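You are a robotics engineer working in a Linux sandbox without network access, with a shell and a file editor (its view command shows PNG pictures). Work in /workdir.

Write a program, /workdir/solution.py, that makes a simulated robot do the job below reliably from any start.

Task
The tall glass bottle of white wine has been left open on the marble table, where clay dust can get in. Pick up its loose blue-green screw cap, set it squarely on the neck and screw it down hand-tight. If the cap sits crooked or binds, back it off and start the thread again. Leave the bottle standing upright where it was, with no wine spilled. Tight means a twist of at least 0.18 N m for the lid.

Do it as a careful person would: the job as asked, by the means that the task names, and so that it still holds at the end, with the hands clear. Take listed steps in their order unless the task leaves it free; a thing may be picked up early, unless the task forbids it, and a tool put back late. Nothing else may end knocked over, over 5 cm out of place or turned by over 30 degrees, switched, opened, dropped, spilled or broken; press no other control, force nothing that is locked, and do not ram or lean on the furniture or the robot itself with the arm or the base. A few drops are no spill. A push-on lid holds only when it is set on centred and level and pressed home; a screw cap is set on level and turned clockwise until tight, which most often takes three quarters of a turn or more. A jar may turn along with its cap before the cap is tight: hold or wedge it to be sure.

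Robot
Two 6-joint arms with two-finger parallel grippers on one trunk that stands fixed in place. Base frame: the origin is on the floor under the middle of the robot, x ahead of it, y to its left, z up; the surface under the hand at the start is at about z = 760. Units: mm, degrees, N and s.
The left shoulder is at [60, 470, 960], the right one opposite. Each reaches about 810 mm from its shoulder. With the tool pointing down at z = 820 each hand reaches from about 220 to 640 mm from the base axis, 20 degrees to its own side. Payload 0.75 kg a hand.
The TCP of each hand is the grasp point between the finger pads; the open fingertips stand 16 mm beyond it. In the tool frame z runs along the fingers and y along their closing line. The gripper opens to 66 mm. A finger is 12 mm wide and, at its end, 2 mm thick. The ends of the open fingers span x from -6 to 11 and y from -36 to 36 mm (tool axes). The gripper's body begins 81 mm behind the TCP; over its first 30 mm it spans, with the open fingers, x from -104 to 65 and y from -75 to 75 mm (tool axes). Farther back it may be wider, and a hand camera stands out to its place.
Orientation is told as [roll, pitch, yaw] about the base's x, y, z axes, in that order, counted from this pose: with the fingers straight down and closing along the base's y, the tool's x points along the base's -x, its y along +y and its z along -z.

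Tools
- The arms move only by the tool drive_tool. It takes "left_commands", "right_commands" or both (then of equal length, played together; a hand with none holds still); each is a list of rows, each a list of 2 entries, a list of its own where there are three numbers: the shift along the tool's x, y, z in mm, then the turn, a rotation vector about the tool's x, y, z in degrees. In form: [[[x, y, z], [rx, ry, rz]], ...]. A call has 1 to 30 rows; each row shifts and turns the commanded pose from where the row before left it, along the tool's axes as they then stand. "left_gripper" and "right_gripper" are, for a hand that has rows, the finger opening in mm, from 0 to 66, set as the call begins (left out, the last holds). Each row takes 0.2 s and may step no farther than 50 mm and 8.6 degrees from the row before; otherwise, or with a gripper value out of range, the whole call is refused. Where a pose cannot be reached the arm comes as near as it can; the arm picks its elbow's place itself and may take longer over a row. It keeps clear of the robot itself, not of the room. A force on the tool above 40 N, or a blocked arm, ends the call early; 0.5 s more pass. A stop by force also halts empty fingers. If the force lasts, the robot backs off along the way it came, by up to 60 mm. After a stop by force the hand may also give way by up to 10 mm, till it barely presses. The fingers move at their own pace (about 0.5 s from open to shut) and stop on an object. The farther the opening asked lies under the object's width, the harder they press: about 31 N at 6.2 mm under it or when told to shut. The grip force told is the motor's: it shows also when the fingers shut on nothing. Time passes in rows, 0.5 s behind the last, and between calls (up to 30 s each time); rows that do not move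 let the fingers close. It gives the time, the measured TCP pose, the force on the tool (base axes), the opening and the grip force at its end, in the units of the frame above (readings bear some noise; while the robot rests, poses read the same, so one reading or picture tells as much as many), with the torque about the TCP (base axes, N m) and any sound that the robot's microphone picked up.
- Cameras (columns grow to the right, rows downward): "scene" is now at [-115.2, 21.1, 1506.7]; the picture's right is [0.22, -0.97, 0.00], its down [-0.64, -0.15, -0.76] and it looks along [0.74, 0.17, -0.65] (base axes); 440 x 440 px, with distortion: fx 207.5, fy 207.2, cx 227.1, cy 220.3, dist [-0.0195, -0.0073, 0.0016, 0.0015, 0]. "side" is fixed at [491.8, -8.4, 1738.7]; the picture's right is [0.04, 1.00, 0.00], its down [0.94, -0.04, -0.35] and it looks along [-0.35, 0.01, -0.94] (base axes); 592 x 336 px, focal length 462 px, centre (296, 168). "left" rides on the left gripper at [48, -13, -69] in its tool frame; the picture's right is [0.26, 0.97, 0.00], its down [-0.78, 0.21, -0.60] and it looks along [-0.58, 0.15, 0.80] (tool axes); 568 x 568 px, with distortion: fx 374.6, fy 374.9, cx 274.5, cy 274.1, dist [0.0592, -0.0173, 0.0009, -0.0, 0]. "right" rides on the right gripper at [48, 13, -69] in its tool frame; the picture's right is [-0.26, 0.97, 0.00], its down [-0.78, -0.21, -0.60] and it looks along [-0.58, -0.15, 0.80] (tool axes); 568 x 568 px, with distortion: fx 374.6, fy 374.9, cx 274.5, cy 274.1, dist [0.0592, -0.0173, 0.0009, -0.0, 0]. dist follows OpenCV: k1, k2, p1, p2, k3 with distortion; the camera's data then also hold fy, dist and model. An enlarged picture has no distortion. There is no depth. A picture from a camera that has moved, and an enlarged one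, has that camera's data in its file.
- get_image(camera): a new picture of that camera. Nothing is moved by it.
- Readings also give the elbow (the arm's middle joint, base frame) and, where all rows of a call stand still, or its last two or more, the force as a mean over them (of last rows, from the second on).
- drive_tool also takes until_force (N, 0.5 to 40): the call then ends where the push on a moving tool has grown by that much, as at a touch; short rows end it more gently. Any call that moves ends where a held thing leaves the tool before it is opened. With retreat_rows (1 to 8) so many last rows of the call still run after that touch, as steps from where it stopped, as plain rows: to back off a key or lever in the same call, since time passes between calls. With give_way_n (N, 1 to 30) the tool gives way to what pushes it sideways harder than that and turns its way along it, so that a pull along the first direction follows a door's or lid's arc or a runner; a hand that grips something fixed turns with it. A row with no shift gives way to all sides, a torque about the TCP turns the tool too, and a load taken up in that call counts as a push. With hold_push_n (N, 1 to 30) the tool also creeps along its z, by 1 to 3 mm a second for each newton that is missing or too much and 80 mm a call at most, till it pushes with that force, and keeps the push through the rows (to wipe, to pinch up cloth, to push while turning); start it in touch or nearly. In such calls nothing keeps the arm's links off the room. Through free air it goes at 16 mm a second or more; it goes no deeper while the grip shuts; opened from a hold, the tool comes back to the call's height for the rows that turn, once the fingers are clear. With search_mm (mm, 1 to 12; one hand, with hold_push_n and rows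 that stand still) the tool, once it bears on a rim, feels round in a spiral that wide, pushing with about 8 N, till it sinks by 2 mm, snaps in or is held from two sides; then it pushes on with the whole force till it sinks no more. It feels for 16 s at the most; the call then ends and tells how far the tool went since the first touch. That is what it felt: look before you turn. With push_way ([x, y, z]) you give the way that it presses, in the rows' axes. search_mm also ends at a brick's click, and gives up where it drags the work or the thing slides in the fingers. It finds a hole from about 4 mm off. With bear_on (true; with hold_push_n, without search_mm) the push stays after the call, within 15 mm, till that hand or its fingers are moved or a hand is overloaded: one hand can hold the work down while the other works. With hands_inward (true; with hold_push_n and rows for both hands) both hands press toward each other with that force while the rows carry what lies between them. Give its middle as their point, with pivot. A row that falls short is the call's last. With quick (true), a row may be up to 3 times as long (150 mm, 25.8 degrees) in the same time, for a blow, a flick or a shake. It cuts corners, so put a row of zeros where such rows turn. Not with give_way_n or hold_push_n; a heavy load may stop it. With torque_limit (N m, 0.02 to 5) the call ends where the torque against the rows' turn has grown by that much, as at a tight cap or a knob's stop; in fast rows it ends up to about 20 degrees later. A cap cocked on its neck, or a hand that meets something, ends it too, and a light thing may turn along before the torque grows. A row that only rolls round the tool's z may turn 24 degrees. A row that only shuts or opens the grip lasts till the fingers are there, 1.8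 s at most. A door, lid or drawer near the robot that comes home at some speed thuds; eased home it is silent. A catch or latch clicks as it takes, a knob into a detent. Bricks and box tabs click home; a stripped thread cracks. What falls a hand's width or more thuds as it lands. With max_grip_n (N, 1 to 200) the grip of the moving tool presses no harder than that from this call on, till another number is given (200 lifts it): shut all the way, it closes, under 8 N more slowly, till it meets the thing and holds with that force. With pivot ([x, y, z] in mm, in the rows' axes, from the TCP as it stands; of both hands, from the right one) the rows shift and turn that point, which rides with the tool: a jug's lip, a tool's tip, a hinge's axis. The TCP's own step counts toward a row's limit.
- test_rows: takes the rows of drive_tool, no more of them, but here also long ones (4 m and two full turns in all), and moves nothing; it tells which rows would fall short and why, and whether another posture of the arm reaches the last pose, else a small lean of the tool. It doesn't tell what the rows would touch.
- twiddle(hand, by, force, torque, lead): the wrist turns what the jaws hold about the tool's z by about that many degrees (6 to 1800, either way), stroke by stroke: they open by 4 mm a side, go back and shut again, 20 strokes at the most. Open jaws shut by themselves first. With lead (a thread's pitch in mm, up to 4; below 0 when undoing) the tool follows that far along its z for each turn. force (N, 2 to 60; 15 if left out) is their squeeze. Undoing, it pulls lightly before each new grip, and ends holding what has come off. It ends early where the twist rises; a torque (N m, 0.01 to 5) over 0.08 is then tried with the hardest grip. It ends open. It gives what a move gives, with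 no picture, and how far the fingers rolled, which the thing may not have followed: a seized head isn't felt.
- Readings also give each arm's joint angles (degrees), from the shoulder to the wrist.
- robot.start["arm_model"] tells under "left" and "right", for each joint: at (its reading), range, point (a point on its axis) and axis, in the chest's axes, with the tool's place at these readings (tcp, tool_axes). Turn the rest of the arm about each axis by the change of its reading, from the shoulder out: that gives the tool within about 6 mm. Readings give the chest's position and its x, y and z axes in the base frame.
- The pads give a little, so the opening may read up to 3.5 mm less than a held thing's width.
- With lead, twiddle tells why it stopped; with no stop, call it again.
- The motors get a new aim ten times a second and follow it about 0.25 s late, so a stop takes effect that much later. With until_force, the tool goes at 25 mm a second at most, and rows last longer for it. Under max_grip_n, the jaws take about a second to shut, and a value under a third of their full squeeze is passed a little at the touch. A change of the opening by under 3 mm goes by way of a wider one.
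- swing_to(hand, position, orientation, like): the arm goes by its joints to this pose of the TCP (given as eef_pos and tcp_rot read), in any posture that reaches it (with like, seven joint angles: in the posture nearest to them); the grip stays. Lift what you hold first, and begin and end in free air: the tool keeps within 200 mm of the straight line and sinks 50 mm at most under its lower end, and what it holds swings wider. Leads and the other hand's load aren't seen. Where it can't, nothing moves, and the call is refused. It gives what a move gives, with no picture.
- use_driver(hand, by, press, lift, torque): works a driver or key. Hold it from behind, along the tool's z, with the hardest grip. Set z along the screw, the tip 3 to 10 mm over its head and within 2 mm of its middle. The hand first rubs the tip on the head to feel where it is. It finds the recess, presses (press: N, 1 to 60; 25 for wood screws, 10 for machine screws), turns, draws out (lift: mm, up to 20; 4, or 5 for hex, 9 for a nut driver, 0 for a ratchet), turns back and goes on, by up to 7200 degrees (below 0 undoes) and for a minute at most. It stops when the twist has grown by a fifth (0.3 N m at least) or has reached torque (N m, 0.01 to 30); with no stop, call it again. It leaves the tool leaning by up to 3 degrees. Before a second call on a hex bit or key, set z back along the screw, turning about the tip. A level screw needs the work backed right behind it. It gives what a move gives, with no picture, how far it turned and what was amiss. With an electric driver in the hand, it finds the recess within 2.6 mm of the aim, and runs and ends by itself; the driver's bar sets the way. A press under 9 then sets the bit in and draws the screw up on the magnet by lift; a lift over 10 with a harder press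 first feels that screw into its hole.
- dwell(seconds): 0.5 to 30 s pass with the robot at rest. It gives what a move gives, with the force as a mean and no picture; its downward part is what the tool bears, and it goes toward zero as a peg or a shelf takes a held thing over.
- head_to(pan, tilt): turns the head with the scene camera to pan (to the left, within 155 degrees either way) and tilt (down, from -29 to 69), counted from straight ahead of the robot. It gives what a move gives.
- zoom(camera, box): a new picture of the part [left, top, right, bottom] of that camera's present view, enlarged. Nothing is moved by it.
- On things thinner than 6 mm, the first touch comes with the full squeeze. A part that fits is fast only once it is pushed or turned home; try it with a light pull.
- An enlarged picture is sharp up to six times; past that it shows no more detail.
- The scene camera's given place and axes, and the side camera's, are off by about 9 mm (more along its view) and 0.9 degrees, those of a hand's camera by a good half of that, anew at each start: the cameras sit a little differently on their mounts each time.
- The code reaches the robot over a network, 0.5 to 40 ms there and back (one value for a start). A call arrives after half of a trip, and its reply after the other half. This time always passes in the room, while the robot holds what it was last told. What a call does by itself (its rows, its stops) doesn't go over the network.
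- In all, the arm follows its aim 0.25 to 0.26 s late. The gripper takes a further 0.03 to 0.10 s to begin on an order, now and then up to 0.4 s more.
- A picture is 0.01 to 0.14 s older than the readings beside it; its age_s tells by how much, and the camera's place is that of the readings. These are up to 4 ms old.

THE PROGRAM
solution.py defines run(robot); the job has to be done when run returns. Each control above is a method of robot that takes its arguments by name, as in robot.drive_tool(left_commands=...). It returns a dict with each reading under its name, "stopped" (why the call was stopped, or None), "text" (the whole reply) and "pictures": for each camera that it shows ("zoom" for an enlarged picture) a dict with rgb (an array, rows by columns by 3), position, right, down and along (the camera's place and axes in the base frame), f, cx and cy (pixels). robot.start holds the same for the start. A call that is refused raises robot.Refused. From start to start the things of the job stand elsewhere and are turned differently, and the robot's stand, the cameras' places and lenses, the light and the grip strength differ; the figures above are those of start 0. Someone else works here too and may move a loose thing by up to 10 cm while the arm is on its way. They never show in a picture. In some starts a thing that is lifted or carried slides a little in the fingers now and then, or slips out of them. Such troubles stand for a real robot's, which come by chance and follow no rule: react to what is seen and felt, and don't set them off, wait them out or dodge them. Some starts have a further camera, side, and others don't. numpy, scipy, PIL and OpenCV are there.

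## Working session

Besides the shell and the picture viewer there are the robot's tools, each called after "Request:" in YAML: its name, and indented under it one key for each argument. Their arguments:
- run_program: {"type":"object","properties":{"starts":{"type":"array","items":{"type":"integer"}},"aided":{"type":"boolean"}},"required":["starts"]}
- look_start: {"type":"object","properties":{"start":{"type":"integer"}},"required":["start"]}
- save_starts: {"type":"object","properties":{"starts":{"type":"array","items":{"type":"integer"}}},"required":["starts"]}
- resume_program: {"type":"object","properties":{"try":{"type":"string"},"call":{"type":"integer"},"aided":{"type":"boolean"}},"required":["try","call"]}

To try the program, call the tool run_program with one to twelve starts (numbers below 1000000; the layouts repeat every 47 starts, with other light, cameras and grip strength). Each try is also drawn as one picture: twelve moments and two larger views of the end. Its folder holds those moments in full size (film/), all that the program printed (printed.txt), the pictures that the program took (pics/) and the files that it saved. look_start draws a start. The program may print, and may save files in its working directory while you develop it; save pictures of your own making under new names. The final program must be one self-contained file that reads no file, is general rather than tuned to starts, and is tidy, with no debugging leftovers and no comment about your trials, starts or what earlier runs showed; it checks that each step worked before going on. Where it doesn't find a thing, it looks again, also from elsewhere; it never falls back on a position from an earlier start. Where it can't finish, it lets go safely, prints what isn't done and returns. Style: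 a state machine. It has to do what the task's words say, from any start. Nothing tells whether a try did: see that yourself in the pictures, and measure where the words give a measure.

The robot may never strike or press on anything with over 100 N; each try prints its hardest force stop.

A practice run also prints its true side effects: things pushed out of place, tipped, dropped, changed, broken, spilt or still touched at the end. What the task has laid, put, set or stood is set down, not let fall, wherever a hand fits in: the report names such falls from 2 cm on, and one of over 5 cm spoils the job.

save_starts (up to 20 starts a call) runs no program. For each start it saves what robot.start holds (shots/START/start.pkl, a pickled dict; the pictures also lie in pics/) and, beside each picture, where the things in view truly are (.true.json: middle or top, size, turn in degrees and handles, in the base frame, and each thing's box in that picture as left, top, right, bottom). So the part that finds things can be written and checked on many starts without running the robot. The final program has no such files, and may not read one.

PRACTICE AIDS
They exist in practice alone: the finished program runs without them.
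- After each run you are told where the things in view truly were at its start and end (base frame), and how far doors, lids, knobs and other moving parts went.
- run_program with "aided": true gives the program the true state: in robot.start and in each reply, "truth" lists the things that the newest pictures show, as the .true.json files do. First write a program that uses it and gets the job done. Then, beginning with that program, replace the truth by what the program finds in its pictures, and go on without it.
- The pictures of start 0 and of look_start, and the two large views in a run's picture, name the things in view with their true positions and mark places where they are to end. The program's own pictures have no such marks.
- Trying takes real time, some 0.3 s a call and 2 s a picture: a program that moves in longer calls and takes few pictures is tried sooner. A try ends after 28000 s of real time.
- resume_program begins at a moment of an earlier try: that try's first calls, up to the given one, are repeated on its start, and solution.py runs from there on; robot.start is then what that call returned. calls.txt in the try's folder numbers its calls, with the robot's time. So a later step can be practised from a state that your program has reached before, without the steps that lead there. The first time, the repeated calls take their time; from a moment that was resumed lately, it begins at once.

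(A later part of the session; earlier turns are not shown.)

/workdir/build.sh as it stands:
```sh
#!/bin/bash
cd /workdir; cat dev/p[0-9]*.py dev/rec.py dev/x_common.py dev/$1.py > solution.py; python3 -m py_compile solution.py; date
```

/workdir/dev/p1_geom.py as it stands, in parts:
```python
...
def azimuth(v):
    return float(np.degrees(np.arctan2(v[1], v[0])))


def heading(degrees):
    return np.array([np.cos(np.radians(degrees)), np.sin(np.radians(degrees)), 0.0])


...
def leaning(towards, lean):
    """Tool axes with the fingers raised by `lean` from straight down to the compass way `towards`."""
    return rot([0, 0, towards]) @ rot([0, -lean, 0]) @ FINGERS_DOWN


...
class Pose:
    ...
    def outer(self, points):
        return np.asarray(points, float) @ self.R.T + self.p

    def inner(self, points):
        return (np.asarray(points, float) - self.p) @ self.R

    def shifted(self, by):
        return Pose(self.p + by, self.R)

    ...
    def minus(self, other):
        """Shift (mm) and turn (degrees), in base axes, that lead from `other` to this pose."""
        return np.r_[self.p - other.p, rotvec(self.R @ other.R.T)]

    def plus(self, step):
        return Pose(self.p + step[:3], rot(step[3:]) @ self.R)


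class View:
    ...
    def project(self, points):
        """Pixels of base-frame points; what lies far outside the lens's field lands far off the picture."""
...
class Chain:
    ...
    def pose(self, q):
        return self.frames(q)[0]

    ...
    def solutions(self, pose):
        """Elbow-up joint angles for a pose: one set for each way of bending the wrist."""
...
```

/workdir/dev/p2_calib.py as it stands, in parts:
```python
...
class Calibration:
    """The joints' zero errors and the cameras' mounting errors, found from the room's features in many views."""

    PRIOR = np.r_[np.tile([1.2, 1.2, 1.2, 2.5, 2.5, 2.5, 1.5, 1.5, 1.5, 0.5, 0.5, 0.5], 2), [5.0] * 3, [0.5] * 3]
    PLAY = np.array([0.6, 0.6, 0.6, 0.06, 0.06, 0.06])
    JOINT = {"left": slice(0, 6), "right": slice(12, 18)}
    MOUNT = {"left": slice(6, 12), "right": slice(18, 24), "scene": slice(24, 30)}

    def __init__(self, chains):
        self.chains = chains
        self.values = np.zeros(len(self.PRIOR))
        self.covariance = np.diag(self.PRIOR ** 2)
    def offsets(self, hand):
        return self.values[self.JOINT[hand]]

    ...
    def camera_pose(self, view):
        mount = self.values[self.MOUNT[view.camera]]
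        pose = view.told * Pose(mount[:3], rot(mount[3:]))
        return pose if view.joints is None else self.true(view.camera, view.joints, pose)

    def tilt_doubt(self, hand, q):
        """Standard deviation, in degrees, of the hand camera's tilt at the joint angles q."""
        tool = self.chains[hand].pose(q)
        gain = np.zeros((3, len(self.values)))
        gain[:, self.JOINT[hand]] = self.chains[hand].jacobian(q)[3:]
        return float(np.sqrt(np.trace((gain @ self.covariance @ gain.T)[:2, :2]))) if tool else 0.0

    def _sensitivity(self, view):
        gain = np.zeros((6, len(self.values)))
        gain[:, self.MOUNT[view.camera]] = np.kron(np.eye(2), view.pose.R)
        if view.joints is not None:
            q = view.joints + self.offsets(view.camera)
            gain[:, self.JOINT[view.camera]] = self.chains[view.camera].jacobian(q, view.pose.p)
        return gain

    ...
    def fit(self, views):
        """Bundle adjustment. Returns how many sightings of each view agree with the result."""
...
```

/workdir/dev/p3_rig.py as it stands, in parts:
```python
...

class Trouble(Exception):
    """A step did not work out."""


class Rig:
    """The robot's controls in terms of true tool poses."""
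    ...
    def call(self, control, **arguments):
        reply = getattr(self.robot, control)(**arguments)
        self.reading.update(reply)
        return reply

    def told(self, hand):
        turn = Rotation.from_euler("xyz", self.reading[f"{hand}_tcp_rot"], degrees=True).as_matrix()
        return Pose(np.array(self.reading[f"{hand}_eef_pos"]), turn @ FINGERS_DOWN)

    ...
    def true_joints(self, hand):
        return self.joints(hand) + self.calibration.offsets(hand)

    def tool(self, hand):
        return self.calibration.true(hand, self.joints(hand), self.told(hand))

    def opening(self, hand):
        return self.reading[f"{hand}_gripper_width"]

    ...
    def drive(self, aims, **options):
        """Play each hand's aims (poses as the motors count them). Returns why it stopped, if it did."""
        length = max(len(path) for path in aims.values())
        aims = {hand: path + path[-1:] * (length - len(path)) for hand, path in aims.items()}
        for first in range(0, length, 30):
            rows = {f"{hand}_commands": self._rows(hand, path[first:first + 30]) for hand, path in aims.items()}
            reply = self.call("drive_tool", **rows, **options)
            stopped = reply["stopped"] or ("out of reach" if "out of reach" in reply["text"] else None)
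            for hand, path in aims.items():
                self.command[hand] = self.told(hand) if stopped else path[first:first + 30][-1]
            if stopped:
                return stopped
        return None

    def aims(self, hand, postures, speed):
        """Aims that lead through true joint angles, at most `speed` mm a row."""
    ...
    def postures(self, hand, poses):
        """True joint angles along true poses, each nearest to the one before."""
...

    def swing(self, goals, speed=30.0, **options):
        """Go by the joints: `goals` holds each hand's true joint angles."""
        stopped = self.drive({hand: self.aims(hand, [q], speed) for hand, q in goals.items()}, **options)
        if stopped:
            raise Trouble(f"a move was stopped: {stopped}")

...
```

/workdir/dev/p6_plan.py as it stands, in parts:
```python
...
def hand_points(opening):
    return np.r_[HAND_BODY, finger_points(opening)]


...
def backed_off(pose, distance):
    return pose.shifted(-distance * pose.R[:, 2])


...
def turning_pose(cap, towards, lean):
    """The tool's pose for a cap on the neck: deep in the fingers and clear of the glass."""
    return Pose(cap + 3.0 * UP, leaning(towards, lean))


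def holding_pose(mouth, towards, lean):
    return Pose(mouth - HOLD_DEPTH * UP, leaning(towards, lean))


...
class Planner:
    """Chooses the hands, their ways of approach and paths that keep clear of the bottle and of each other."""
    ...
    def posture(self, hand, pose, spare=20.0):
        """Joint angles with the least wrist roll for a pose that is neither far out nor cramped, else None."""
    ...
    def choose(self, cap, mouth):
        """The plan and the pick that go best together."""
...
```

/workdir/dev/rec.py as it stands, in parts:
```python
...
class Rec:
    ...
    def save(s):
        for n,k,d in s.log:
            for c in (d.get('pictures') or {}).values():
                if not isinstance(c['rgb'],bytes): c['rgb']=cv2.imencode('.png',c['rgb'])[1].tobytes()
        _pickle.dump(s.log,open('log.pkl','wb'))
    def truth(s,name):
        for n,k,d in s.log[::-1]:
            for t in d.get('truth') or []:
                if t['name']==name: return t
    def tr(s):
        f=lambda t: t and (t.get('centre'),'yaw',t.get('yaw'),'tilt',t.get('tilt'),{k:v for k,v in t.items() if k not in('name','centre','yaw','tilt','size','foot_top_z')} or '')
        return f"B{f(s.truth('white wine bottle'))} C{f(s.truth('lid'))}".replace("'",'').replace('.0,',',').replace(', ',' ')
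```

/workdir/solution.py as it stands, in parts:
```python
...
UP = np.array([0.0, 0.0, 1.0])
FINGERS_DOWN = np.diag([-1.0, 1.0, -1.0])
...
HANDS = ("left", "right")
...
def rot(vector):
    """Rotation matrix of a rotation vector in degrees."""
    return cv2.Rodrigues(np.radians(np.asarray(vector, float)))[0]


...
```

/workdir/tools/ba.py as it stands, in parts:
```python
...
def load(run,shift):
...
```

```bash
cd /workdir && python3 - <<'EOF'
s=open('dev/p3_rig.py').read()
old=s[s.index('    def swing(self'):]
new='''    def swing(self, routes, speed=30.0):
        """Go by the joints: `routes` holds each hand's true postures on the way."""
        stopped = self.drive({hand: self.aims(hand, route, speed) for hand, route in routes.items()})
        if stopped == OUT_OF_REACH:
            for hand, route in routes.items():
                stopped = self.leap(hand, route[-1])
        if stopped:
            raise Trouble(f"a move was stopped: {stopped}")

    def leap(self, hand, posture):
        """Let the robot find its own way to a posture, as past a straight wrist."""
        q = posture - self.calibration.offsets(hand)
        aim = self.chains[hand].pose(q)
        turn = Rotation.from_matrix(aim.R @ FINGERS_DOWN).as_euler("xyz", degrees=True)
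        stopped = self.call("swing_to", hand=hand, position=aim.p.tolist(), orientation=turn.tolist(),
                            like=np.insert(q, 2, 0.0).tolist())["stopped"]
        self.command[hand] = self.told(hand) if stopped else aim
        return stopped

    def follow(self, hand, poses, speed=30.0, **options):
        """Go through true poses that lie close together."""
        return self.drive({hand: self.aims(hand, self.postures(hand, poses), speed)}, **options)

    def line(self, hand, goal, speed=15.0):
        """Go straight to a true pose."""
        start = self.tool(hand)
        way = goal.minus(start)
        count = int(max(np.linalg.norm(way[:3]) / speed, np.linalg.norm(way[3:]) / 5)) + 1
        stopped = self.follow(hand, [start.plus(way * s) for s in np.linspace(0, 1, count + 1)[1:]], 1.6 * speed + 8)
        if stopped and stopped != OUT_OF_REACH:
            raise Trouble(f"a move was stopped: {stopped}")

    def nudge(self, hand, step):
        """Move the command by a shift and a turn in base axes."""
        count = int(np.linalg.norm(step[:3]) / 8 + np.linalg.norm(step[3:]) / 4) + 1
        stopped = self.drive({hand: [self.command[hand].plus(step * (i + 1) / count) for i in range(count)]})
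        if stopped and stopped != OUT_OF_REACH:
            raise Trouble(f"a move was stopped: {stopped}")

    def rise(self, hand, height):
        """Go up by about this much, whichever way friction holds the arm just now."""
        self.nudge(hand, np.r_[0, 0, height + max(self.lag(hand)[2] + 6, 0), 0, 0, 0])

    def lag(self, hand):
        return self.told(hand).minus(self.command[hand])

    def ease(self, hand):
        """Stop straining against what the hand holds or touches."""
        self.nudge(hand, 0.8 * self.lag(hand))

    def settle(self, hand, goal, across=0.8, height=1.5, tries=10):
        """Correct the command until the tool, which friction holds back, stands at a true pose."""
        last = None
        for _ in range(tries):
            miss = goal.minus(self.tool(hand))
            if np.hypot(*miss[:2]) < across and abs(miss[2]) < height and np.linalg.norm(miss[3:]) < 1.2:
                break
            step = miss * [0.85, 0.85, 0.65 if miss[2] < -5 else 0.85, 0.6, 0.6, 0.6]
            if last is not None and abs(miss[2]) >= height and abs(miss[2] - last[2]) < 0.3:
                step[2] = np.sign(miss[2]) * max(abs(step[2]), 3.0)
            if np.linalg.norm(self.lag(hand)[:3] - step[:3]) > 22 + np.linalg.norm(step[:3]):
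                break
            self.nudge(hand, step)
            last = miss
        return goal.minus(self.tool(hand))

    def grip(self, hand, opening):
        """Set the fingers and wait for them. Returns the opening that they reach."""
        self.drive({hand: [self.command[hand]] * 3}, **{f"{hand}_gripper": opening})
        return self.opening(hand)
'''
s=s.replace(old,new)
s=s.replace('''("out of reach" if "out of reach" in reply["text"] else None)''','''(OUT_OF_REACH if OUT_OF_REACH in reply["text"] else None)''')
s=s.replace('''class Trouble(Exception):''','''OUT_OF_REACH = "out of reach"


class Trouble(Exception):''')
open('dev/p3_rig.py','w').write(s)
s=open('dev/p2_calib.py').read()
s=s.replace("[1.2, 1.2, 1.2, 2.5, 2.5, 2.5, 1.5, 1.5, 1.5, 0.5, 0.5, 0.5], 2), [5.0] * 3","[1.2, 1.2, 1.2, 2.5, 2.5, 2.5, 2.5, 2.5, 3.0, 0.4, 0.4, 0.4], 2), [5.0] * 3")
a=s.index('    def tilt_doubt');b=s.index('    def _sensitivity')
s=s[:a]+s[b:]
open('dev/p2_calib.py','w').write(s)
EOF
cat > dev/x_common.py <<'EOF'
def dump(r,rec,name,**extra):
    rd={k:v for k,v in r.reading.items() if k!='pictures'}
    _pickle.dump(dict(reading=rd,values=r.calibration.values,cov=r.calibration.covariance,command={h:(c.p,c.R) for h,c in r.command.items()},extra=extra),open(f'/workdir/out/state_{name}.pkl','wb'))
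    print('dumped',name,'at call',len(rec.log)-1)
def restore(rec,name):
    s=_pickle.load(open(f'/workdir/out/state_{name}.pkl','rb'))
    st=dict(s['reading']);st.update(rec.start);rec.start=st;rec.log=[('start',{},st)]
    r=Rig(rec);r.calibration.values=s['values'];r.calibration.covariance=s['cov'];r.command={h:Pose(*c) for h,c in s['command'].items()}
    return r,s['extra']
EOF
cat > dev/c1.py <<'EOF'
SURVEY = [(54, 360, 1150, 44, 10, 0), (32, 340, 1130, 59, 25, 0), (44, 390, 1128, 54, 45, 0), (60, 330, 1130, 14, 35, 0),
          (34, 310, 1160, 4, 5, 0), (42, 360, 1140, 39, 22, 30), (24, 380, 1135, 29, 40, -20)]
def run(robot):
    rec=Rec(robot);r=Rig(rec);P=Planner(r.chains);tags={}
    def look(cam,tag,at=None,half=None):
        box=None
        if at is not None:
            u=np.clip(ref[cam].project(at) if cam=='scene' else np.array(at,float),half,ref['scene'].size[0]-half if cam=='scene' else 568-half);box=[u[0]-half,u[1]-half,u[0]+half,u[1]+half]
        v=r.look(cam,box);rec.log[-1][1]['tag']=tag;return v
    def TB():
        t=rec.truth('white wine bottle');return np.r_[t['centre'][:2],1056.]
    def TC(): 
        t=rec.truth('lid');return np.array(t['centre']) if t else None
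    def say(tag,miss=None): print(f"[{len(rec.log)-1}] {tag} t={r.reading['t']:.0f}",'' if miss is None else miss.round(1),rec.tr())
    def go(h,pose,opening=66):
        o=HANDS[h=='left'];q=P.posture(h,pose,5)
        route=P.route(h,r.true_joints(h),q,opening,B,r.tool(o).outer(hand_points(r.opening(o))))
        if len(route)>1: print('   vias',len(route)-1)
        r.swing({h:route})
    ref={}
    try:
        r.call('head_to',pan=0,tilt=48)
        V=[]
        for az,rad,z,way,lean,roll in SURVEY:
            goals={}
            for h,s in zip(HANDS,(-1,1)):
                ch=r.chains[h];p=np.r_[(ch.shoulder+rad*heading(s*az))[:2],z]
                goals[h]=[[q for q in ch.solutions(Pose(p,leaning(s*way,lean)@rot([0,0,-s*roll]))) if q[4]>0][0]]
            r.swing(goals,35);V+=[look(h,'survey') for h in HANDS]
        ref['scene']=look('scene','scene')
        V+=[look('scene','tile',[560,y,830],70) for y in (150,-150)]
        n=r.calibration.fit(V);print(n,r.calibration.values.round(1).tolist())
        ref['scene'].pose=r.calibration.camera_pose(ref['scene'])
        B=TB();look('scene','bottle',B-[0,0,170],50);C=TC();look('scene','cap',C,37);B=TB();C=TC()
        for attempt in range(3):
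            plan,G=P.choose(C,B);h=plan.capper;print(plan)
            go(h,backed_off(G,PICK_RUN_UP));look(h,'prepick');look('scene','bottle2',B-[0,0,170],50);say('prepick')
            moved=np.linalg.norm(TC()-C)+np.linalg.norm(TB()-B);B=TB();C=TC()
            if moved<4: break
            print('MOVED')
        g=backed_off(G,30);r.line(h,g);m=r.settle(h,g,2,4);look(h,'near');say('near',m)
        m=r.settle(h,G,1.5,1.2,12);look(h,'at');say('at',m)
        w=r.grip(h,0);look(h,'shut');say(f'shut {w}')
        r.rise(h,25);r.line(h,backed_off(G,PICK_RUN_UP).shifted(15*UP));look(h,'lift');say(f'lift {r.opening(h)}')
        local=G.inner(C-12*UP)
        def over(way,height,back=0):
            R=leaning(way,plan.lean);return Pose(B+height*UP-back*heading(way)-R@local,R)
        hi,lo=plan.stroke
        go(h,over(lo,55,75),32);look(h,'standby');say(f'standby {r.opening(h)}')
        if r.opening(h)<20: print('DROPPED');r.call('dwell',seconds=2);look('scene','dropped');say('dropped');return
        k=plan.holder
        if k:
            B=TB();H=holding_pose(B,plan.hold_way,plan.hold_lean)
            go(k,backed_off(H,HOLD_RUN_UP));look(k,'prehold');say('prehold')
            if np.linalg.norm(TB()-B)>4: print('MOVED2');return
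            r.line(k,H);m=r.settle(k,H,1.2,3);look(k,'hold');w=r.grip(k,0);say(f'hold {w}',m)
        Z=[284,150],140
        for way,height in((lo,22),((lo+hi)/2,22),(hi,22),(hi,9)):
            g=over(way,height);r.line(h,g.shifted(6*UP*(height>15)));m=r.settle(h,g,1,2.5);look(h,f'hover{height}');look(h,f'zhover{height}',*Z);say(f'hover {r.opening(h)}',m)
        if r.opening(h)<20: print('DROPPED');r.call('dwell',seconds=2);look('scene','dropped');say('dropped');return
        def top():
            t=rec.truth('white wine bottle');return np.array(t['centre'])
        seated=False
        for attempt in range(8):
            base=np.array(b0 if 0 else rec.log[0][2]['truth'][0]['centre'])
            tb=top();want=B+(tb-B)*[1.9,1.9,0]+[(0,0,0),(0,0,0),(1,0,0),(0,1,0),(-1,0,0),(0,-1,0),(1,1,0),(-1,-1,0)][attempt]
            t=r.tool(h);g=Pose(t.p+want+12*UP-TC(),g.R);stall=0;zs=[]
            for i in range(24):
                m=g.minus(r.tool(h));z=r.tool(h).p[2];inside=m[2]>4
                m[:2]*=0 if inside else .8;m[2]=-4 if inside else -2;m[3:]*=.5;r.nudge(h,m);z1=r.tool(h).p[2];zs.append(z1-g.p[2])
                stall=stall+abs(m[2]) if z-z1<.4 else 0
                if stall>=(10 if inside else 8) and z1-g.p[2]<3: break
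            say(f'down {np.round(zs,1).tolist()}',g.minus(r.tool(h)))
            if zs[-1]<-12: seated=True;break
            r.rise(h,12);look(h,'retry');look(h,'zretry',*Z)
        if not seated: return
        look(h,'seated');look(h,'zseated',*Z)
        cap=r.tool(h).outer(local)+12*UP
        r.ease(h);r.grip(h,LOOSE);say('released')
        total=0;stops=0
        for n in range(16):
            g=turning_pose(cap,hi,plan.lean);m=r.settle(h,g,1.5,2);w=r.grip(h,0)
            if n==0: look(h,'regrip')
            a0=azimuth(r.tool(h).R[:,2]);count=int((hi-lo)/3.2)
            st=r.follow(h,[turning_pose(cap-(8 if k else 25)*UP,a,plan.lean) for a in np.linspace(hi,lo,count+1)[1:]],torque_limit=[0.2,0.25,0.25][stops])
            turned=a0-azimuth(r.tool(h).R[:,2]);total+=turned;cap[2]-=turned/150
            say(f"stroke {turned:.0f} total {total:.0f} w {w} {r.opening(h)} Tz {r.reading[h+'_torque'][2]} {(st or '')[:70]}",m)
            r.ease(h);r.grip(h,LOOSE);stops+=bool(st)
            if stops==2: break
            a0=azimuth(r.tool(h).R[:,2]);r.follow(h,[turning_pose(cap,a,plan.lean) for a in np.linspace(a0,hi,int(abs(hi-a0)/6.5)+2)[1:]])
        r.grip(h,66);look(h,'done0');t=r.tool(h);r.line(h,backed_off(t,28));look(h,'done');look(h,'zdone',[284,190],140)
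        r.line(h,backed_off(t,90))
        if k: r.ease(k);r.grip(k,66);r.line(k,backed_off(r.tool(k),HOLD_RUN_UP))
        look('scene','end',B-[0,0,100],50);say('end')
    except Trouble as e: print('TROUBLE',e)
    finally: rec.save()
EOF
./build.sh c1
```

```text
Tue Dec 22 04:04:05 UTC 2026
```

Request:
run_program:
  starts: [100]
  aided: true

```text
start 100: the program ran to its end; ended at 306 s after 204 calls; force stops 0; side effects: none; picture: runs/020_start100/film.png
truly, at the start (base frame, mm): white wine bottle middle [388.0, 191.0, 908.0], turned -158.0 degrees; unfired clay tile middle [450.0, -535.0, 765.0], turned 174.0 degrees; calliper leg middle [329.0, -647.0, 766.0], turned to 0.0 degrees (shut 0.0, open 60.0); calliper wing nut middle [255.0, -670.0, 774.0], turned to 0.0 degrees (shut 0.0, open 180.0); glaze jar lid middle [580.0, 120.0, 844.0], turned -90.0 degrees
truly, at the end (base frame, mm): white wine bottle middle [387.0, 192.0, 908.0], turned -164.0 degrees; lid middle [387.0, 192.0, 1048.0], turned -81.0 degrees; glaze jar lid middle [580.0, 120.0, 844.0], turned -90.0 degrees; glaze jar middle [580.0, 120.0, 804.0], turned -90.0 degrees; glaze brush middle [571.0, -20.0, 854.0], turned -174.0 degrees; stirring stick middle [579.0, -30.0, 853.0], turned -177.0 degrees; bisque tile middle [550.0, 270.0, 764.0], turned -176.0 degrees; brush beaker middle [600.0, -20.0, 808.0], turned -180.0 degrees; round paintbrush middle [715.0, 216.0, 827.0], turned 175.0 degrees; small round sponge middle [560.0, 410.0, 774.0]; round-end wooden modelling tool middle [725.0, 211.0, 832.0], turned -159.0 degrees; pointed wooden modelling tool middle [721.0, 264.0, 842.0], turned -153.0 degrees; wedge-end wooden modelling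 tool middle [738.0, 214.0, 837.0], turned 177.0 degrees; round paintbrush middle [666.0, 382.0, 847.0], turned -148.0 degrees; mop paintbrush middle [700.0, 329.0, 829.0], turned -162.0 degrees; pointed wooden modelling tool middle [731.0, 259.0, 833.0], turned -173.0 degrees
truly, parts that move: calliper leg turns from 0 (shut) to 60 (open) degrees: 0 at the start, 0 to 0 on the way, 0 at the end; calliper wing nut turns from 0 (shut) to 180 (open) degrees: 0 at the start, 0 to 0 on the way, 0 at the end; banding wheel top turns from 0 (shut) to 360 (open) degrees: 0 at the start, 0 to 0 on the way, 0 at the end; small spray bottle trigger turns from 0 (shut) to 20 (open) degrees: -0 at the start, -0 to -0 on the way, -0 at the end
 -0. ] B([387 190 908.0] yaw -158 tilt 0 ) C([387 190 1050.0] yaw 143 tilt 0 )
[111] stroke 50 total 100 w 31.4 30.3 Tz 0.23  t=105 [ 0.9 -0.1 -1.8 -0.1 -0.  -0. ] B([387 191 908.0] yaw -158 tilt 0 ) C([386 191 1050.0] yaw 95 tilt 0 )
[117] stroke 50 total 150 w 31.3 31.1 Tz 0.23  t=117 [ 1.2 -0.6 -1.4  0.   0.1 -0.2] B([388 190 908.0] yaw -159 tilt 0 ) C([388 190 1049.0] yaw 47 tilt 0 )
[123] stroke 50 total 200 w 31.4 31.5 Tz 0.2  t=132 [ 0.2 -0.4 -1.1 -0.   0.1  0. ] B([388 190 908.0] yaw -159 tilt 0 ) C([388 190 1048.0] yaw -2 tilt 0 )
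[129] stroke 50 total 250 w 31.6 31.6 Tz 0.37  t=148 [ 0.4 -1.2 -0.6 -0.3 -0.1 -0.3] B([388 190 908.0] yaw -159 tilt 0 ) C([388 190 1048.0] yaw -52 tilt 0 )
[135] stroke 50 total 300 w 31.6 29.2 Tz 0.54  t=164 [-0.1 -0.8 -0.2 -0.2  0.   0.1] B([386 192 908.0] yaw -163 tilt 1 ) C([385 194 1048.0] yaw -76 tilt 1 )
[141] stroke 20 total 320 w 31.2 28.6 Tz -0.21 stopped in row 10 (left hand): the torque grew by the amount asked; th t=176 [-0.2 -0.2 -0.2 -0.2  0.  -0. ] B([386 191 908.0] yaw -163 tilt 1 ) C([386 193 1048.0] yaw -76 tilt 1 )
[147] stroke 50 total 370 w 31.5 27.8 Tz 0.5  t=189 [ 0.7 -0.7  0.3 -0.2 -0.2 -0.1] B([384 193 909.0] yaw -164 tilt 1 ) C([381 195 1048.0] yaw -79 tilt 1 )
[153] stroke 51 total 421 w 30.5 27.5 Tz 0.48  t=205 [ 0.3 -0.7 -0.6  0.1  0.1 -0.5] B([383 193 909.0] yaw -165 tilt 2 ) C([380 196 1048.0] yaw -80 tilt 2 )
[159] stroke 51 total 472 w 30.1 27.8 Tz 0.51  t=222 [-0.4 -1.1 -1.   0.2  0.1 -0.3] B([384 193 909.0] yaw -164 tilt 1 ) C([382 195 1048.0] yaw -79 tilt 1 )
[164] stroke 51 total 523 w 30.7 27.5 Tz 0.47  t=237 [ 0.2 -1.3  0.1  0.  -0.1 -0.3] B([383 194 909.0] yaw -165 tilt 2 ) C([380 196 1048.0] yaw -80 tilt 2 )
[170] stroke 51 total 574 w 30.1 27.9 Tz 0.44  t=253 [ 0.2 -0.8 -1.2 -0.  -0.1 -0.2] B([384 194 909.0] yaw -165 tilt 1 ) C([381 196 1048.0] yaw -80 tilt 1 )
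[176] stroke 51 total 625 w 29.7 26.4 Tz 0.6  t=267 [-0.1 -0.9 -2.  -0.1 -0.  -0.5] B([382 194 909.0] yaw -166 tilt 2 ) C([379 197 1048.0] yaw -81 tilt 2 )
[182] stroke 51 total 676 w 30.3 27.9 Tz 0.52  t=284 [-0.3 -0.6 -0.5 -0.2 -0.1 -0.3] B([384 194 909.0] yaw -165 tilt 1 ) C([382 196 1048.0] yaw -80 tilt 1 )
[192] stroke 6 total 682 w 29.6 29.4 Tz -0.3 stopped in row 3 (left hand): the torque grew by the amount asked; the t=296 [-0.3  1.2  0.4  0.1  0.1  0.1] B([387 192 908.0] yaw -165 tilt 0 ) C([387 192 1048.0] yaw -81 tilt 0 )
[204] end t=306  B([387 192 908.0] yaw -164 tilt 0 ) C([387 192 1048.0] yaw -81 tilt 0 )
```

```bash
cd /workdir && head -c 2500 runs/020*/printed.txt
```

```text
[91 79 92 78 89 81 47 60 26 26 99 85 62 44 22 34] [0.3, -0.3, 0.2, 0.6, -0.6, 1.7, -2.3, 0.2, -3.0, -0.3, -0.1, -0.0, 1.3, -0.4, 0.5, -5.1, 0.8, -2.3, 1.2, -1.1, -0.2, -0.1, 0.1, 0.0, 4.3, 3.1, 4.2, -0.6, 0.4, 0.7]
Plan(capper='left', lean=45, stroke=(np.float64(-25.396456506384865), np.float64(-75.39645650638487)), holder='right', hold_way=63.59471114497682, hold_lean=90, merit=np.float64(62.0))
   vias 1
[30] prepick t=25  B([388 191 908.0] yaw -158 tilt 0 ) C([370 -20 772.0] yaw -180 tilt 0 )
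[33] near t=27 [-1.1 -0.2 -0.4 -0.   0.1  0.2] B([388 191 908.0] yaw -158 tilt 0 ) C([370 -20 772.0] yaw -180 tilt 0 )
[37] at t=30 [-0.9 -1.  -0.1 -0.2 -0.  -0.2] B([388 191 908.0] yaw -158 tilt 0 ) C([370 -20 772.0] yaw -180 tilt 0 )
[39] shut 32.0 t=31  B([388 191 908.0] yaw -158 tilt 0 ) C([375 -15 772.0] yaw -180 tilt 0 )
[42] lift 32.0 t=34  B([388 191 908.0] yaw -158 tilt 0 ) C([328 20 830.0] yaw -180 tilt 1 )
   vias 1
[44] standby 32.0 t=40  B([388 191 908.0] yaw -158 tilt 0 ) C([372 264 1116.0] yaw 142 tilt 2 )
[46] prehold t=44  B([388 191 908.0] yaw -158 tilt 0 ) C([372 265 1117.0] yaw 142 tilt 2 )
[54] hold 30.1 t=51 [ 0.5 -0.5  4.2  0.1 -0.3 -0.1] B([388 191 908.0] yaw -158 tilt 0 ) C([372 265 1119.0] yaw 142 tilt 1 )
[65] hover 32.0 t=59 [-0.  -0.2  0.7 -0.3 -0.3 -0.1] B([388 191 908.0] yaw -158 tilt 0 ) C([390 194 1091.0] yaw 142 tilt 0 )
[69] hover 32.0 t=61 [-0.2  0.3 -0.4 -0.5 -0.2 -0.2] B([388 191 908.0] yaw -158 tilt 0 ) C([390 194 1092.0] yaw 167 tilt 0 )
[75] hover 32.0 t=66 [-0.8  0.4 -1.2  0.2  0.3 -0.6] B([388 191 908.0] yaw -158 tilt 0 ) C([390 193 1092.0] yaw -167 tilt 1 )
[78] hover 32.0 t=67 [ 0.6 -0.4 -1.8 -0.   0.1 -0. ] B([388 191 908.0] yaw -158 tilt 0 ) C([389 194 1080.0] yaw -168 tilt 0 )
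[95] down [11.7, 10.4, 9.7, 6.8, 5.9, 4.4, 2.3, -0.3, -2.9, -5.2, -8.4, -10.6, -14.1, -17.3, -17.3, -17.2, -17.3] t=80 [-2.8  2.4 17.3  0.6  1.3  0.5] B([389 190 908.0] yaw -158 tilt 1 ) C([390 189 1051.0] yaw -168 tilt 1 )
[99] released t=82  B([388 190 908.0] yaw -158 tilt 0 ) C([388 190 1051.0] yaw -168 tilt 0 )
[104] stroke 50 total 50 w 31.4 31.1 Tz 0.24  t=92 [ 1.  -0.   1.2 -0.1  0.2 -0. ] B([387 190 908.0] yaw -158 tilt 0 ) C([387 190 1050.0] yaw 143 tilt 0 )
[111] stroke 50 total 100 w 31.4 30.3 Tz 0.23  t=105 [ 0.9 -0.1 -1.8 -0.1 -0.  -0. ] B([387 191 908.0] yaw -158 tilt 0 ) C([386 191 1050.0] yaw 95 tilt 0 )
[117] stroke 50 total 150 w 31.3 31.1 Tz 0.23  t=117 [ 1.2 -0.6 -1.4  0.   0.1 -0.2] B([388 190 908.0] yaw -159 tilt 0 ) C([388
```

```bash
cd /workdir && ls && ls dev tools runs && cat build.sh && cat dev/p1_geom.py dev/p2_calib.py
```

```text
__pycache__
build.sh
dev
out
pics
runs
shots
solution.py
start0
tools
dev:
c1.py
e1.py
e10.py
e11.py
e12.py
e13.py
e2.py
e3.py
e4.py
e5.py
e6.py
e7.py
e8.py
e9.py
lib0.py
p1_geom.py
p2_calib.py
p3_rig.py
p4_things.py
p6_plan.py
rec.py
x_common.py

runs:
004_start0
005_start0
005_start8
006_start0
007_start0
008_start0
009_start0
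010_start0
011_start0
012_start0
013_start0
014_start0
015_start0
016_start0
017_start0
018_start0
019_start0
020_start100

tools:
ba.py
camerr.py
cmd.py
dbg.py
fiterr.py
handfit.py
mont.py
off.py
plantest.py
stic.py
summ.py
#!/bin/bash
cd /workdir; cat dev/p[0-9]*.py dev/rec.py dev/x_common.py dev/$1.py > solution.py; python3 -m py_compile solution.py; date
import itertools
from dataclasses import dataclass, field

import cv2
import numpy as np
from scipy import ndimage, sparse
from scipy.optimize import least_squares
from scipy.spatial import KDTree
from scipy.spatial.transform import Rotation

UP = np.array([0.0, 0.0, 1.0])
FINGERS_DOWN = np.diag([-1.0, 1.0, -1.0])
JOINTS = [0, 1, 3, 4, 5, 6]
HANDS = ("left", "right")


# ---------------------------------------------------------------- geometry

def unit(v):
    v = np.asarray(v, float)
    return v / np.maximum(np.linalg.norm(v, axis=-1, keepdims=True), 1e-12)


def rot(vector):
    """Rotation matrix of a rotation vector in degrees."""
    return cv2.Rodrigues(np.radians(np.asarray(vector, float)))[0]


def rotvec(matrix):
    return Rotation.from_matrix(matrix).as_rotvec(degrees=True)


def angle_between(a, b):
    return float(np.degrees(np.arccos(np.clip(unit(a) @ unit(b), -1, 1))))


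def azimuth(v):
    return float(np.degrees(np.arctan2(v[1], v[0])))


def heading(degrees):
    return np.array([np.cos(np.radians(degrees)), np.sin(np.radians(degrees)), 0.0])


def wrap(degrees):
    return (degrees + 180.0) % 360.0 - 180.0


def leaning(towards, lean):
    """Tool axes with the fingers raised by `lean` from straight down to the compass way `towards`."""
    return rot([0, 0, towards]) @ rot([0, -lean, 0]) @ FINGERS_DOWN


def skew(v):
    out = np.zeros(v.shape[:-1] + (3, 3))
    out[..., 0, 1], out[..., 0, 2], out[..., 1, 2] = -v[..., 2], v[..., 1], -v[..., 0]
    return out - np.swapaxes(out, -1, -2)


@dataclass
class Pose:
    p: np.ndarray
    R: np.ndarray

    def __mul__(self, other):
        return Pose(self.p + self.R @ other.p, self.R @ other.R)

    def inverse(self):
        return Pose(-self.R.T @ self.p, self.R.T)

    def outer(self, points):
        return np.asarray(points, float) @ self.R.T + self.p

    def inner(self, points):
        return (np.asarray(points, float) - self.p) @ self.R

    def shifted(self, by):
        return Pose(self.p + by, self.R)

    def turned(self, vector, about):
        turn = rot(vector)
        return Pose(about + turn @ (self.p - about), turn @ self.R)

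    def minus(self, other):
        """Shift (mm) and turn (degrees), in base axes, that lead from `other` to this pose."""
        return np.r_[self.p - other.p, rotvec(self.R @ other.R.T)]

    def plus(self, step):
        return Pose(self.p + step[:3], rot(step[3:]) @ self.R)


class View:
    """A picture with its lens and the pose of its camera."""

    def __init__(self, camera, picture, joints=None):
        self.camera, self.joints, self.rgb = camera, joints, picture["rgb"]
        self.f = float(picture["f"])
        self.K = np.array([[self.f, 0, picture["cx"] - 0.5],
                           [0, picture.get("fy", self.f), picture["cy"] - 0.5], [0, 0, 1]])
        self.dist = np.array(picture.get("dist", np.zeros(5)), float)
        u, _, vt = np.linalg.svd(np.array([picture["right"], picture["down"], picture["along"]]).T)
        self.told = self.pose = Pose(np.array(picture["position"], float), u @ vt)
        self.size = np.array(self.rgb.shape[1::-1])

    def project(self, points):
        """Pixels of base-frame points; what lies far outside the lens's field lands far off the picture."""
        local = self.pose.inner(points)
        x = local[..., :2] / np.maximum(local[..., 2:], 1e-3)
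        r2 = np.minimum((x * x).sum(-1, keepdims=True), 2.5)
        k1, k2, p1, p2, k3 = self.dist
        tangential = np.array([p2, p1])
        x = x * (1 + r2 * (k1 + r2 * (k2 + r2 * k3)) + 2 * np.clip(x @ tangential, -0.1, 0.1)[..., None]) + r2 * tangential
        return np.clip(x * self.K.diagonal()[:2] + self.K[:2, 2], -3e4, 3e4)

    def normalised(self, pixels):
        return cv2.undistortPoints(np.asarray(pixels, float).reshape(-1, 1, 2), self.K, self.dist)[:, 0]

    def rays(self, pixels):
        x = self.normalised(pixels)
        return unit(np.c_[x, np.ones(len(x))] @ self.pose.R.T)

    def at_height(self, pixel, z):
        ray = self.rays(pixel)[0]
        return self.pose.p + ray * (z - self.pose.p[2]) / min(ray[2], -1e-3)

    def shows(self, pixels, margin=0):
        return ((pixels >= margin) & (pixels <= self.size - 1 - margin)).all(-1)

    def scale(self, point):
        """Pixels per mm at a point."""
        return self.f / max(self.pose.inner(point)[2], 1.0)


class Chain:
    """Kinematics of one arm: three joints that place the wrist and three that meet in it."""

    def __init__(self, model, chest):
        self.axes = unit(np.array(model["axis"])[JOINTS] @ chest.R.T)
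        self.points = chest.outer(np.array(model["point"])[JOINTS])
        self.home = chest * Pose(np.array(model["tcp"]), Rotation.from_matrix(np.array(model["tool_axes"]).T).as_matrix())
        self.home, self.axes, self.points = self.frames(-np.array(model["at"])[JOINTS])
        self.limits = np.array(model["range"])[JOINTS]
        self.shoulder, elbow, wrist = self.points[[1, 2, 4]]
        self.upper, self.fore = np.linalg.norm(elbow - self.shoulder), np.linalg.norm(wrist - elbow)
        self.hand = np.linalg.norm(self.home.p - wrist)
        self.crook = angle_between(elbow - self.shoulder, wrist - elbow)

    def frames(self, q):
        """The tool's pose and each joint's axis and point at the joint angles q."""
        link, axes, points = Pose(np.zeros(3), np.eye(3)), [], []
        for axis, point, angle in zip(self.axes, self.points, q):
            axes.append(link.R @ axis)
            points.append(link.outer(point))
            turn = rot(axis * angle)
            link = link * Pose(point - turn @ point, turn)
        return link * self.home, np.array(axes), np.array(points)

    def pose(self, q):
        return self.frames(q)[0]

    def jacobian(self, q, at=None):
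        tool, axes, points = self.frames(q)
        return np.r_[np.radians(np.cross(axes, (tool.p if at is None else at) - points)).T, axes.T]

    def spare_reach(self, pose):
        return self.upper + self.fore - np.linalg.norm(pose.p - self.hand * pose.R[:, 2] - self.shoulder)

    def solutions(self, pose):
        """Elbow-up joint angles for a pose: one set for each way of bending the wrist."""
        reach = pose.p - self.hand * pose.R[:, 2] - self.shoulder
        span = np.linalg.norm(reach)
        if not 100 < span < self.upper + self.fore:
            return []
        at_shoulder, at_wrist = (np.degrees(np.arccos((a * a + span * span - b * b) / (2 * a * span)))
                                 for a, b in ((self.upper, self.fore), (self.fore, self.upper)))
        q = np.zeros(6)
        q[:3] = (azimuth(reach) * self.axes[0, 2], angle_between(reach, UP) - at_shoulder - self.crook,
                 at_shoulder + at_wrist + self.crook)
        straight, axes, _ = self.frames(q)
        basis = np.array([np.cross(axes[4], axes[3]), axes[4], axes[3]]).T
        turn = basis.T @ pose.R @ straight.R.T @ basis
        roll, bend, spin = np.degrees([np.arctan2(turn[1, 2], turn[0, 2]), np.arccos(np.clip(turn[2, 2], -1, 1)),
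                                       np.arctan2(turn[2, 1], -turn[2, 0])])
        sense = np.sign(axes[3] @ axes[5])
        both = [np.r_[q[:3], wrap(np.array([roll + flip, side * bend, sense * (spin + flip)]))]
                for side, flip in ((1, 0), (-1, 180))]
        return [s for s in both if (s > self.limits[:, 0] + 3).all() and (s < self.limits[:, 1] - 3).all()]

    def nearest(self, pose, like):
        return min(self.solutions(pose), key=lambda q: np.abs(q - like).sum(), default=None)


# ---------------------------------------------------------------- self-calibration

class Calibration:
    """The joints' zero errors and the cameras' mounting errors, found from the room's features in many views."""

    PRIOR = np.r_[np.tile([1.2, 1.2, 1.2, 2.5, 2.5, 2.5, 2.5, 2.5, 3.0, 0.4, 0.4, 0.4], 2), [5.0] * 3, [0.5] * 3]
    PLAY = np.array([0.6, 0.6, 0.6, 0.06, 0.06, 0.06])
    JOINT = {"left": slice(0, 6), "right": slice(12, 18)}
    MOUNT = {"left": slice(6, 12), "right": slice(18, 24), "scene": slice(24, 30)}

    def __init__(self, chains):
        self.chains = chains
        self.values = np.zeros(len(self.PRIOR))
        self.covariance = np.diag(self.PRIOR ** 2)

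    def offsets(self, hand):
        return self.values[self.JOINT[hand]]

    def true(self, hand, q, told):
        """Where something on the hand truly is, given where the motors say it is."""
        chain = self.chains[hand]
        return chain.pose(q + self.offsets(hand)) * chain.pose(q).inverse() * told

    def camera_pose(self, view):
        mount = self.values[self.MOUNT[view.camera]]
        pose = view.told * Pose(mount[:3], rot(mount[3:]))
        return pose if view.joints is None else self.true(view.camera, view.joints, pose)

    def _sensitivity(self, view):
        gain = np.zeros((6, len(self.values)))
        gain[:, self.MOUNT[view.camera]] = np.kron(np.eye(2), view.pose.R)
        if view.joints is not None:
            q = view.joints + self.offsets(view.camera)
            gain[:, self.JOINT[view.camera]] = self.chains[view.camera].jacobian(q, view.pose.p)
        return gain

    @staticmethod
    def _features(view):
        if not hasattr(view, "features"):
            mask = cv2.dilate(robot_mask(view), np.ones((21, 21))) == 0
            sift = cv2.SIFT_create(900, contrastThreshold=0.015, enable_precise_upscale=True)
            keys, descriptors = sift.detectAndCompute(cv2.cvtColor(view.rgb, cv2.COLOR_RGB2GRAY), mask.astype(np.uint8))
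            small = [i for i, key in enumerate(keys) if key.size < 14]
            view.features = None
            if len(small) >= 15:
                descriptors = descriptors[small]
                view.features = (view.normalised([keys[i].pt for i in small]),
                                 np.sqrt(descriptors / descriptors.sum(1, keepdims=True)))
        return view.features

    def _tracks(self, views):
        """Features that are seen in three views or more: view number, track number and direction of each sighting."""
        features = [self._features(view) for view in views]
        first = np.cumsum([0] + [len(f[0]) if f else 0 for f in features])
        links = [np.zeros((0, 2), int)]
        for i, j in itertools.combinations(range(len(views)), 2):
            if not (features[i] and features[j]) or views[i].pose.R[:, 2] @ views[j].pose.R[:, 2] < 0.5:
                continue
            (xi, di), (xj, dj) = features[i], features[j]
            distance = 2 - 2 * di @ dj.T
            two = np.partition(distance, 1, axis=1)
            a = np.flatnonzero(two[:, 0] < 0.58 * two[:, 1])
            b = distance[a].argmin(1)
            if len(a) < 14:
                continue
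            _, agree = cv2.findEssentialMat(xi[a], xj[b], np.eye(3), cv2.USAC_ACCURATE, 0.999, 1.2 / views[i].f)
            if agree is not None and agree.sum() >= 12:
                links.append(np.c_[a + first[i], b + first[j]][agree[:, 0] > 0])
        links = np.concatenate(links)
        graph = sparse.coo_matrix((np.ones(len(links)), links.T), shape=(first[-1],) * 2)
        track = sparse.csgraph.connected_components(graph, directed=False)[1]
        seen_in = np.repeat(np.arange(len(views)), np.diff(first))
        sightings = np.bincount(track)
        distinct = np.bincount(np.unique(track * len(views) + seen_in) // len(views))
        keep = ((sightings >= 3) & (sightings == distinct))[track]
        directions = np.concatenate([np.zeros((0, 2))] + [f[0] for f in features if f])
        return seen_in[keep], np.unique(track[keep], return_inverse=True)[1], directions[keep]

    def fit(self, views):
        """Bundle adjustment. Returns how many sightings of each view agree with the result."""
        seen_in, track, seen = self._tracks(views)
        if len(track) < 60:
            return np.zeros(len(views), int)
        n, count, shared = len(track), track.max() + 1, len(self.values)
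        focal = np.array([min(view.f, 500) for view in views])[seen_in, None]
        sigma = np.r_[self.PRIOR, np.concatenate([self.PLAY * (0.1 if v.joints is None else 1) for v in views])]
        play = np.zeros((len(views), 6))

        def blocks(jacobian, owner):
            return sparse.bsr_matrix((jacobian, owner, np.arange(n + 1)),
                                     shape=(2 * n, jacobian.shape[2] * (owner.max() + 1))).tocsr()

        for step, tolerance in enumerate(np.repeat([40, 20, 10, 5, 2, 1], [4, 3, 3, 3, 4, 6])):
            for view, own in zip(views, play):
                view.pose = self.camera_pose(view).plus(own)
            R = np.array([view.pose.R for view in views])[seen_in]
            P = np.array([view.pose.p for view in views])[seen_in]
            if step in (0, 4, 7, 10):
                ray = unit(np.einsum("nij,nj->ni", R, np.c_[seen, np.ones(n)]))
                across = np.eye(3) * 1.0001 - ray[:, :, None] * ray[:, None, :]
                lhs, rhs = np.zeros((count, 3, 3)), np.zeros((count, 3))
                np.add.at(lhs, track, across)
                np.add.at(rhs, track, np.einsum("nij,nj->ni", across, P + 800 * ray))
                points = np.linalg.solve(lhs, rhs[..., None])[..., 0]
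            offset = points[track] - P
            local = np.einsum("nji,nj->ni", R, offset)
            depth = np.maximum(local[:, 2:], 30)
            residual = (local[:, :2] / depth - seen) * focal
            error = np.linalg.norm(residual, axis=1) + 1e3 * (local[:, 2] < 30)
            weight = ((1 + (error / tolerance) ** 2) ** -0.5 / max(tolerance / 2, 0.6))[:, None]
            lens = np.concatenate([np.tile(np.eye(2), (n, 1, 1)), -(local[:, :2] / depth)[..., None]], 2)
            by_point = (lens * (focal * weight / depth)[..., None]) @ R.transpose(0, 2, 1)
            by_view = np.concatenate([-by_point, np.radians(by_point @ skew(offset))], 2)
            A, B, r = blocks(by_view, seen_in), blocks(by_point, track), (residual * weight).ravel()
            inner = np.zeros((count, 3, 3))
            np.add.at(inner, track, by_point.transpose(0, 2, 1) @ by_point)
            inner += np.eye(3) * (1e-6 + 1e-4 * (tolerance > 2) * np.trace(inner, axis1=1, axis2=2)[:, None, None])
            inner = sparse.bsr_matrix((np.linalg.inv(inner), np.arange(count), np.arange(count + 1))).tocsr()
            mixed = A.T @ B
            gain = np.c_[np.concatenate([self._sensitivity(view) for view in views]), np.eye(play.size)][:A.shape[1]]
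            normal = gain.T @ (A.T @ A - mixed @ inner @ mixed.T).toarray() @ gain + np.diag(sigma ** -2)
            slope = gain.T @ (A.T @ r - mixed @ (inner @ (B.T @ r))) + np.r_[self.values, play.ravel()] / sigma ** 2
            change = -np.linalg.solve(normal, slope)
            points -= (inner @ (B.T @ r + mixed.T @ (gain @ change))).reshape(-1, 3)
            self.values += change[:shared]
            play += change[shared:].reshape(-1, 6)
        self.covariance = np.linalg.inv(normal)[:shared, :shared]
        self.points, self.play = points, play
        return np.bincount(seen_in[error < 1.5], minlength=len(views))


def robot_mask(view):
    """The large near-black patches of a picture: fingers, arms and the robot's stand."""
    dark = (view.rgb.max(2) < 75).astype(np.uint8)
    return cv2.morphologyEx(dark, cv2.MORPH_OPEN, np.ones((9, 9)))
```

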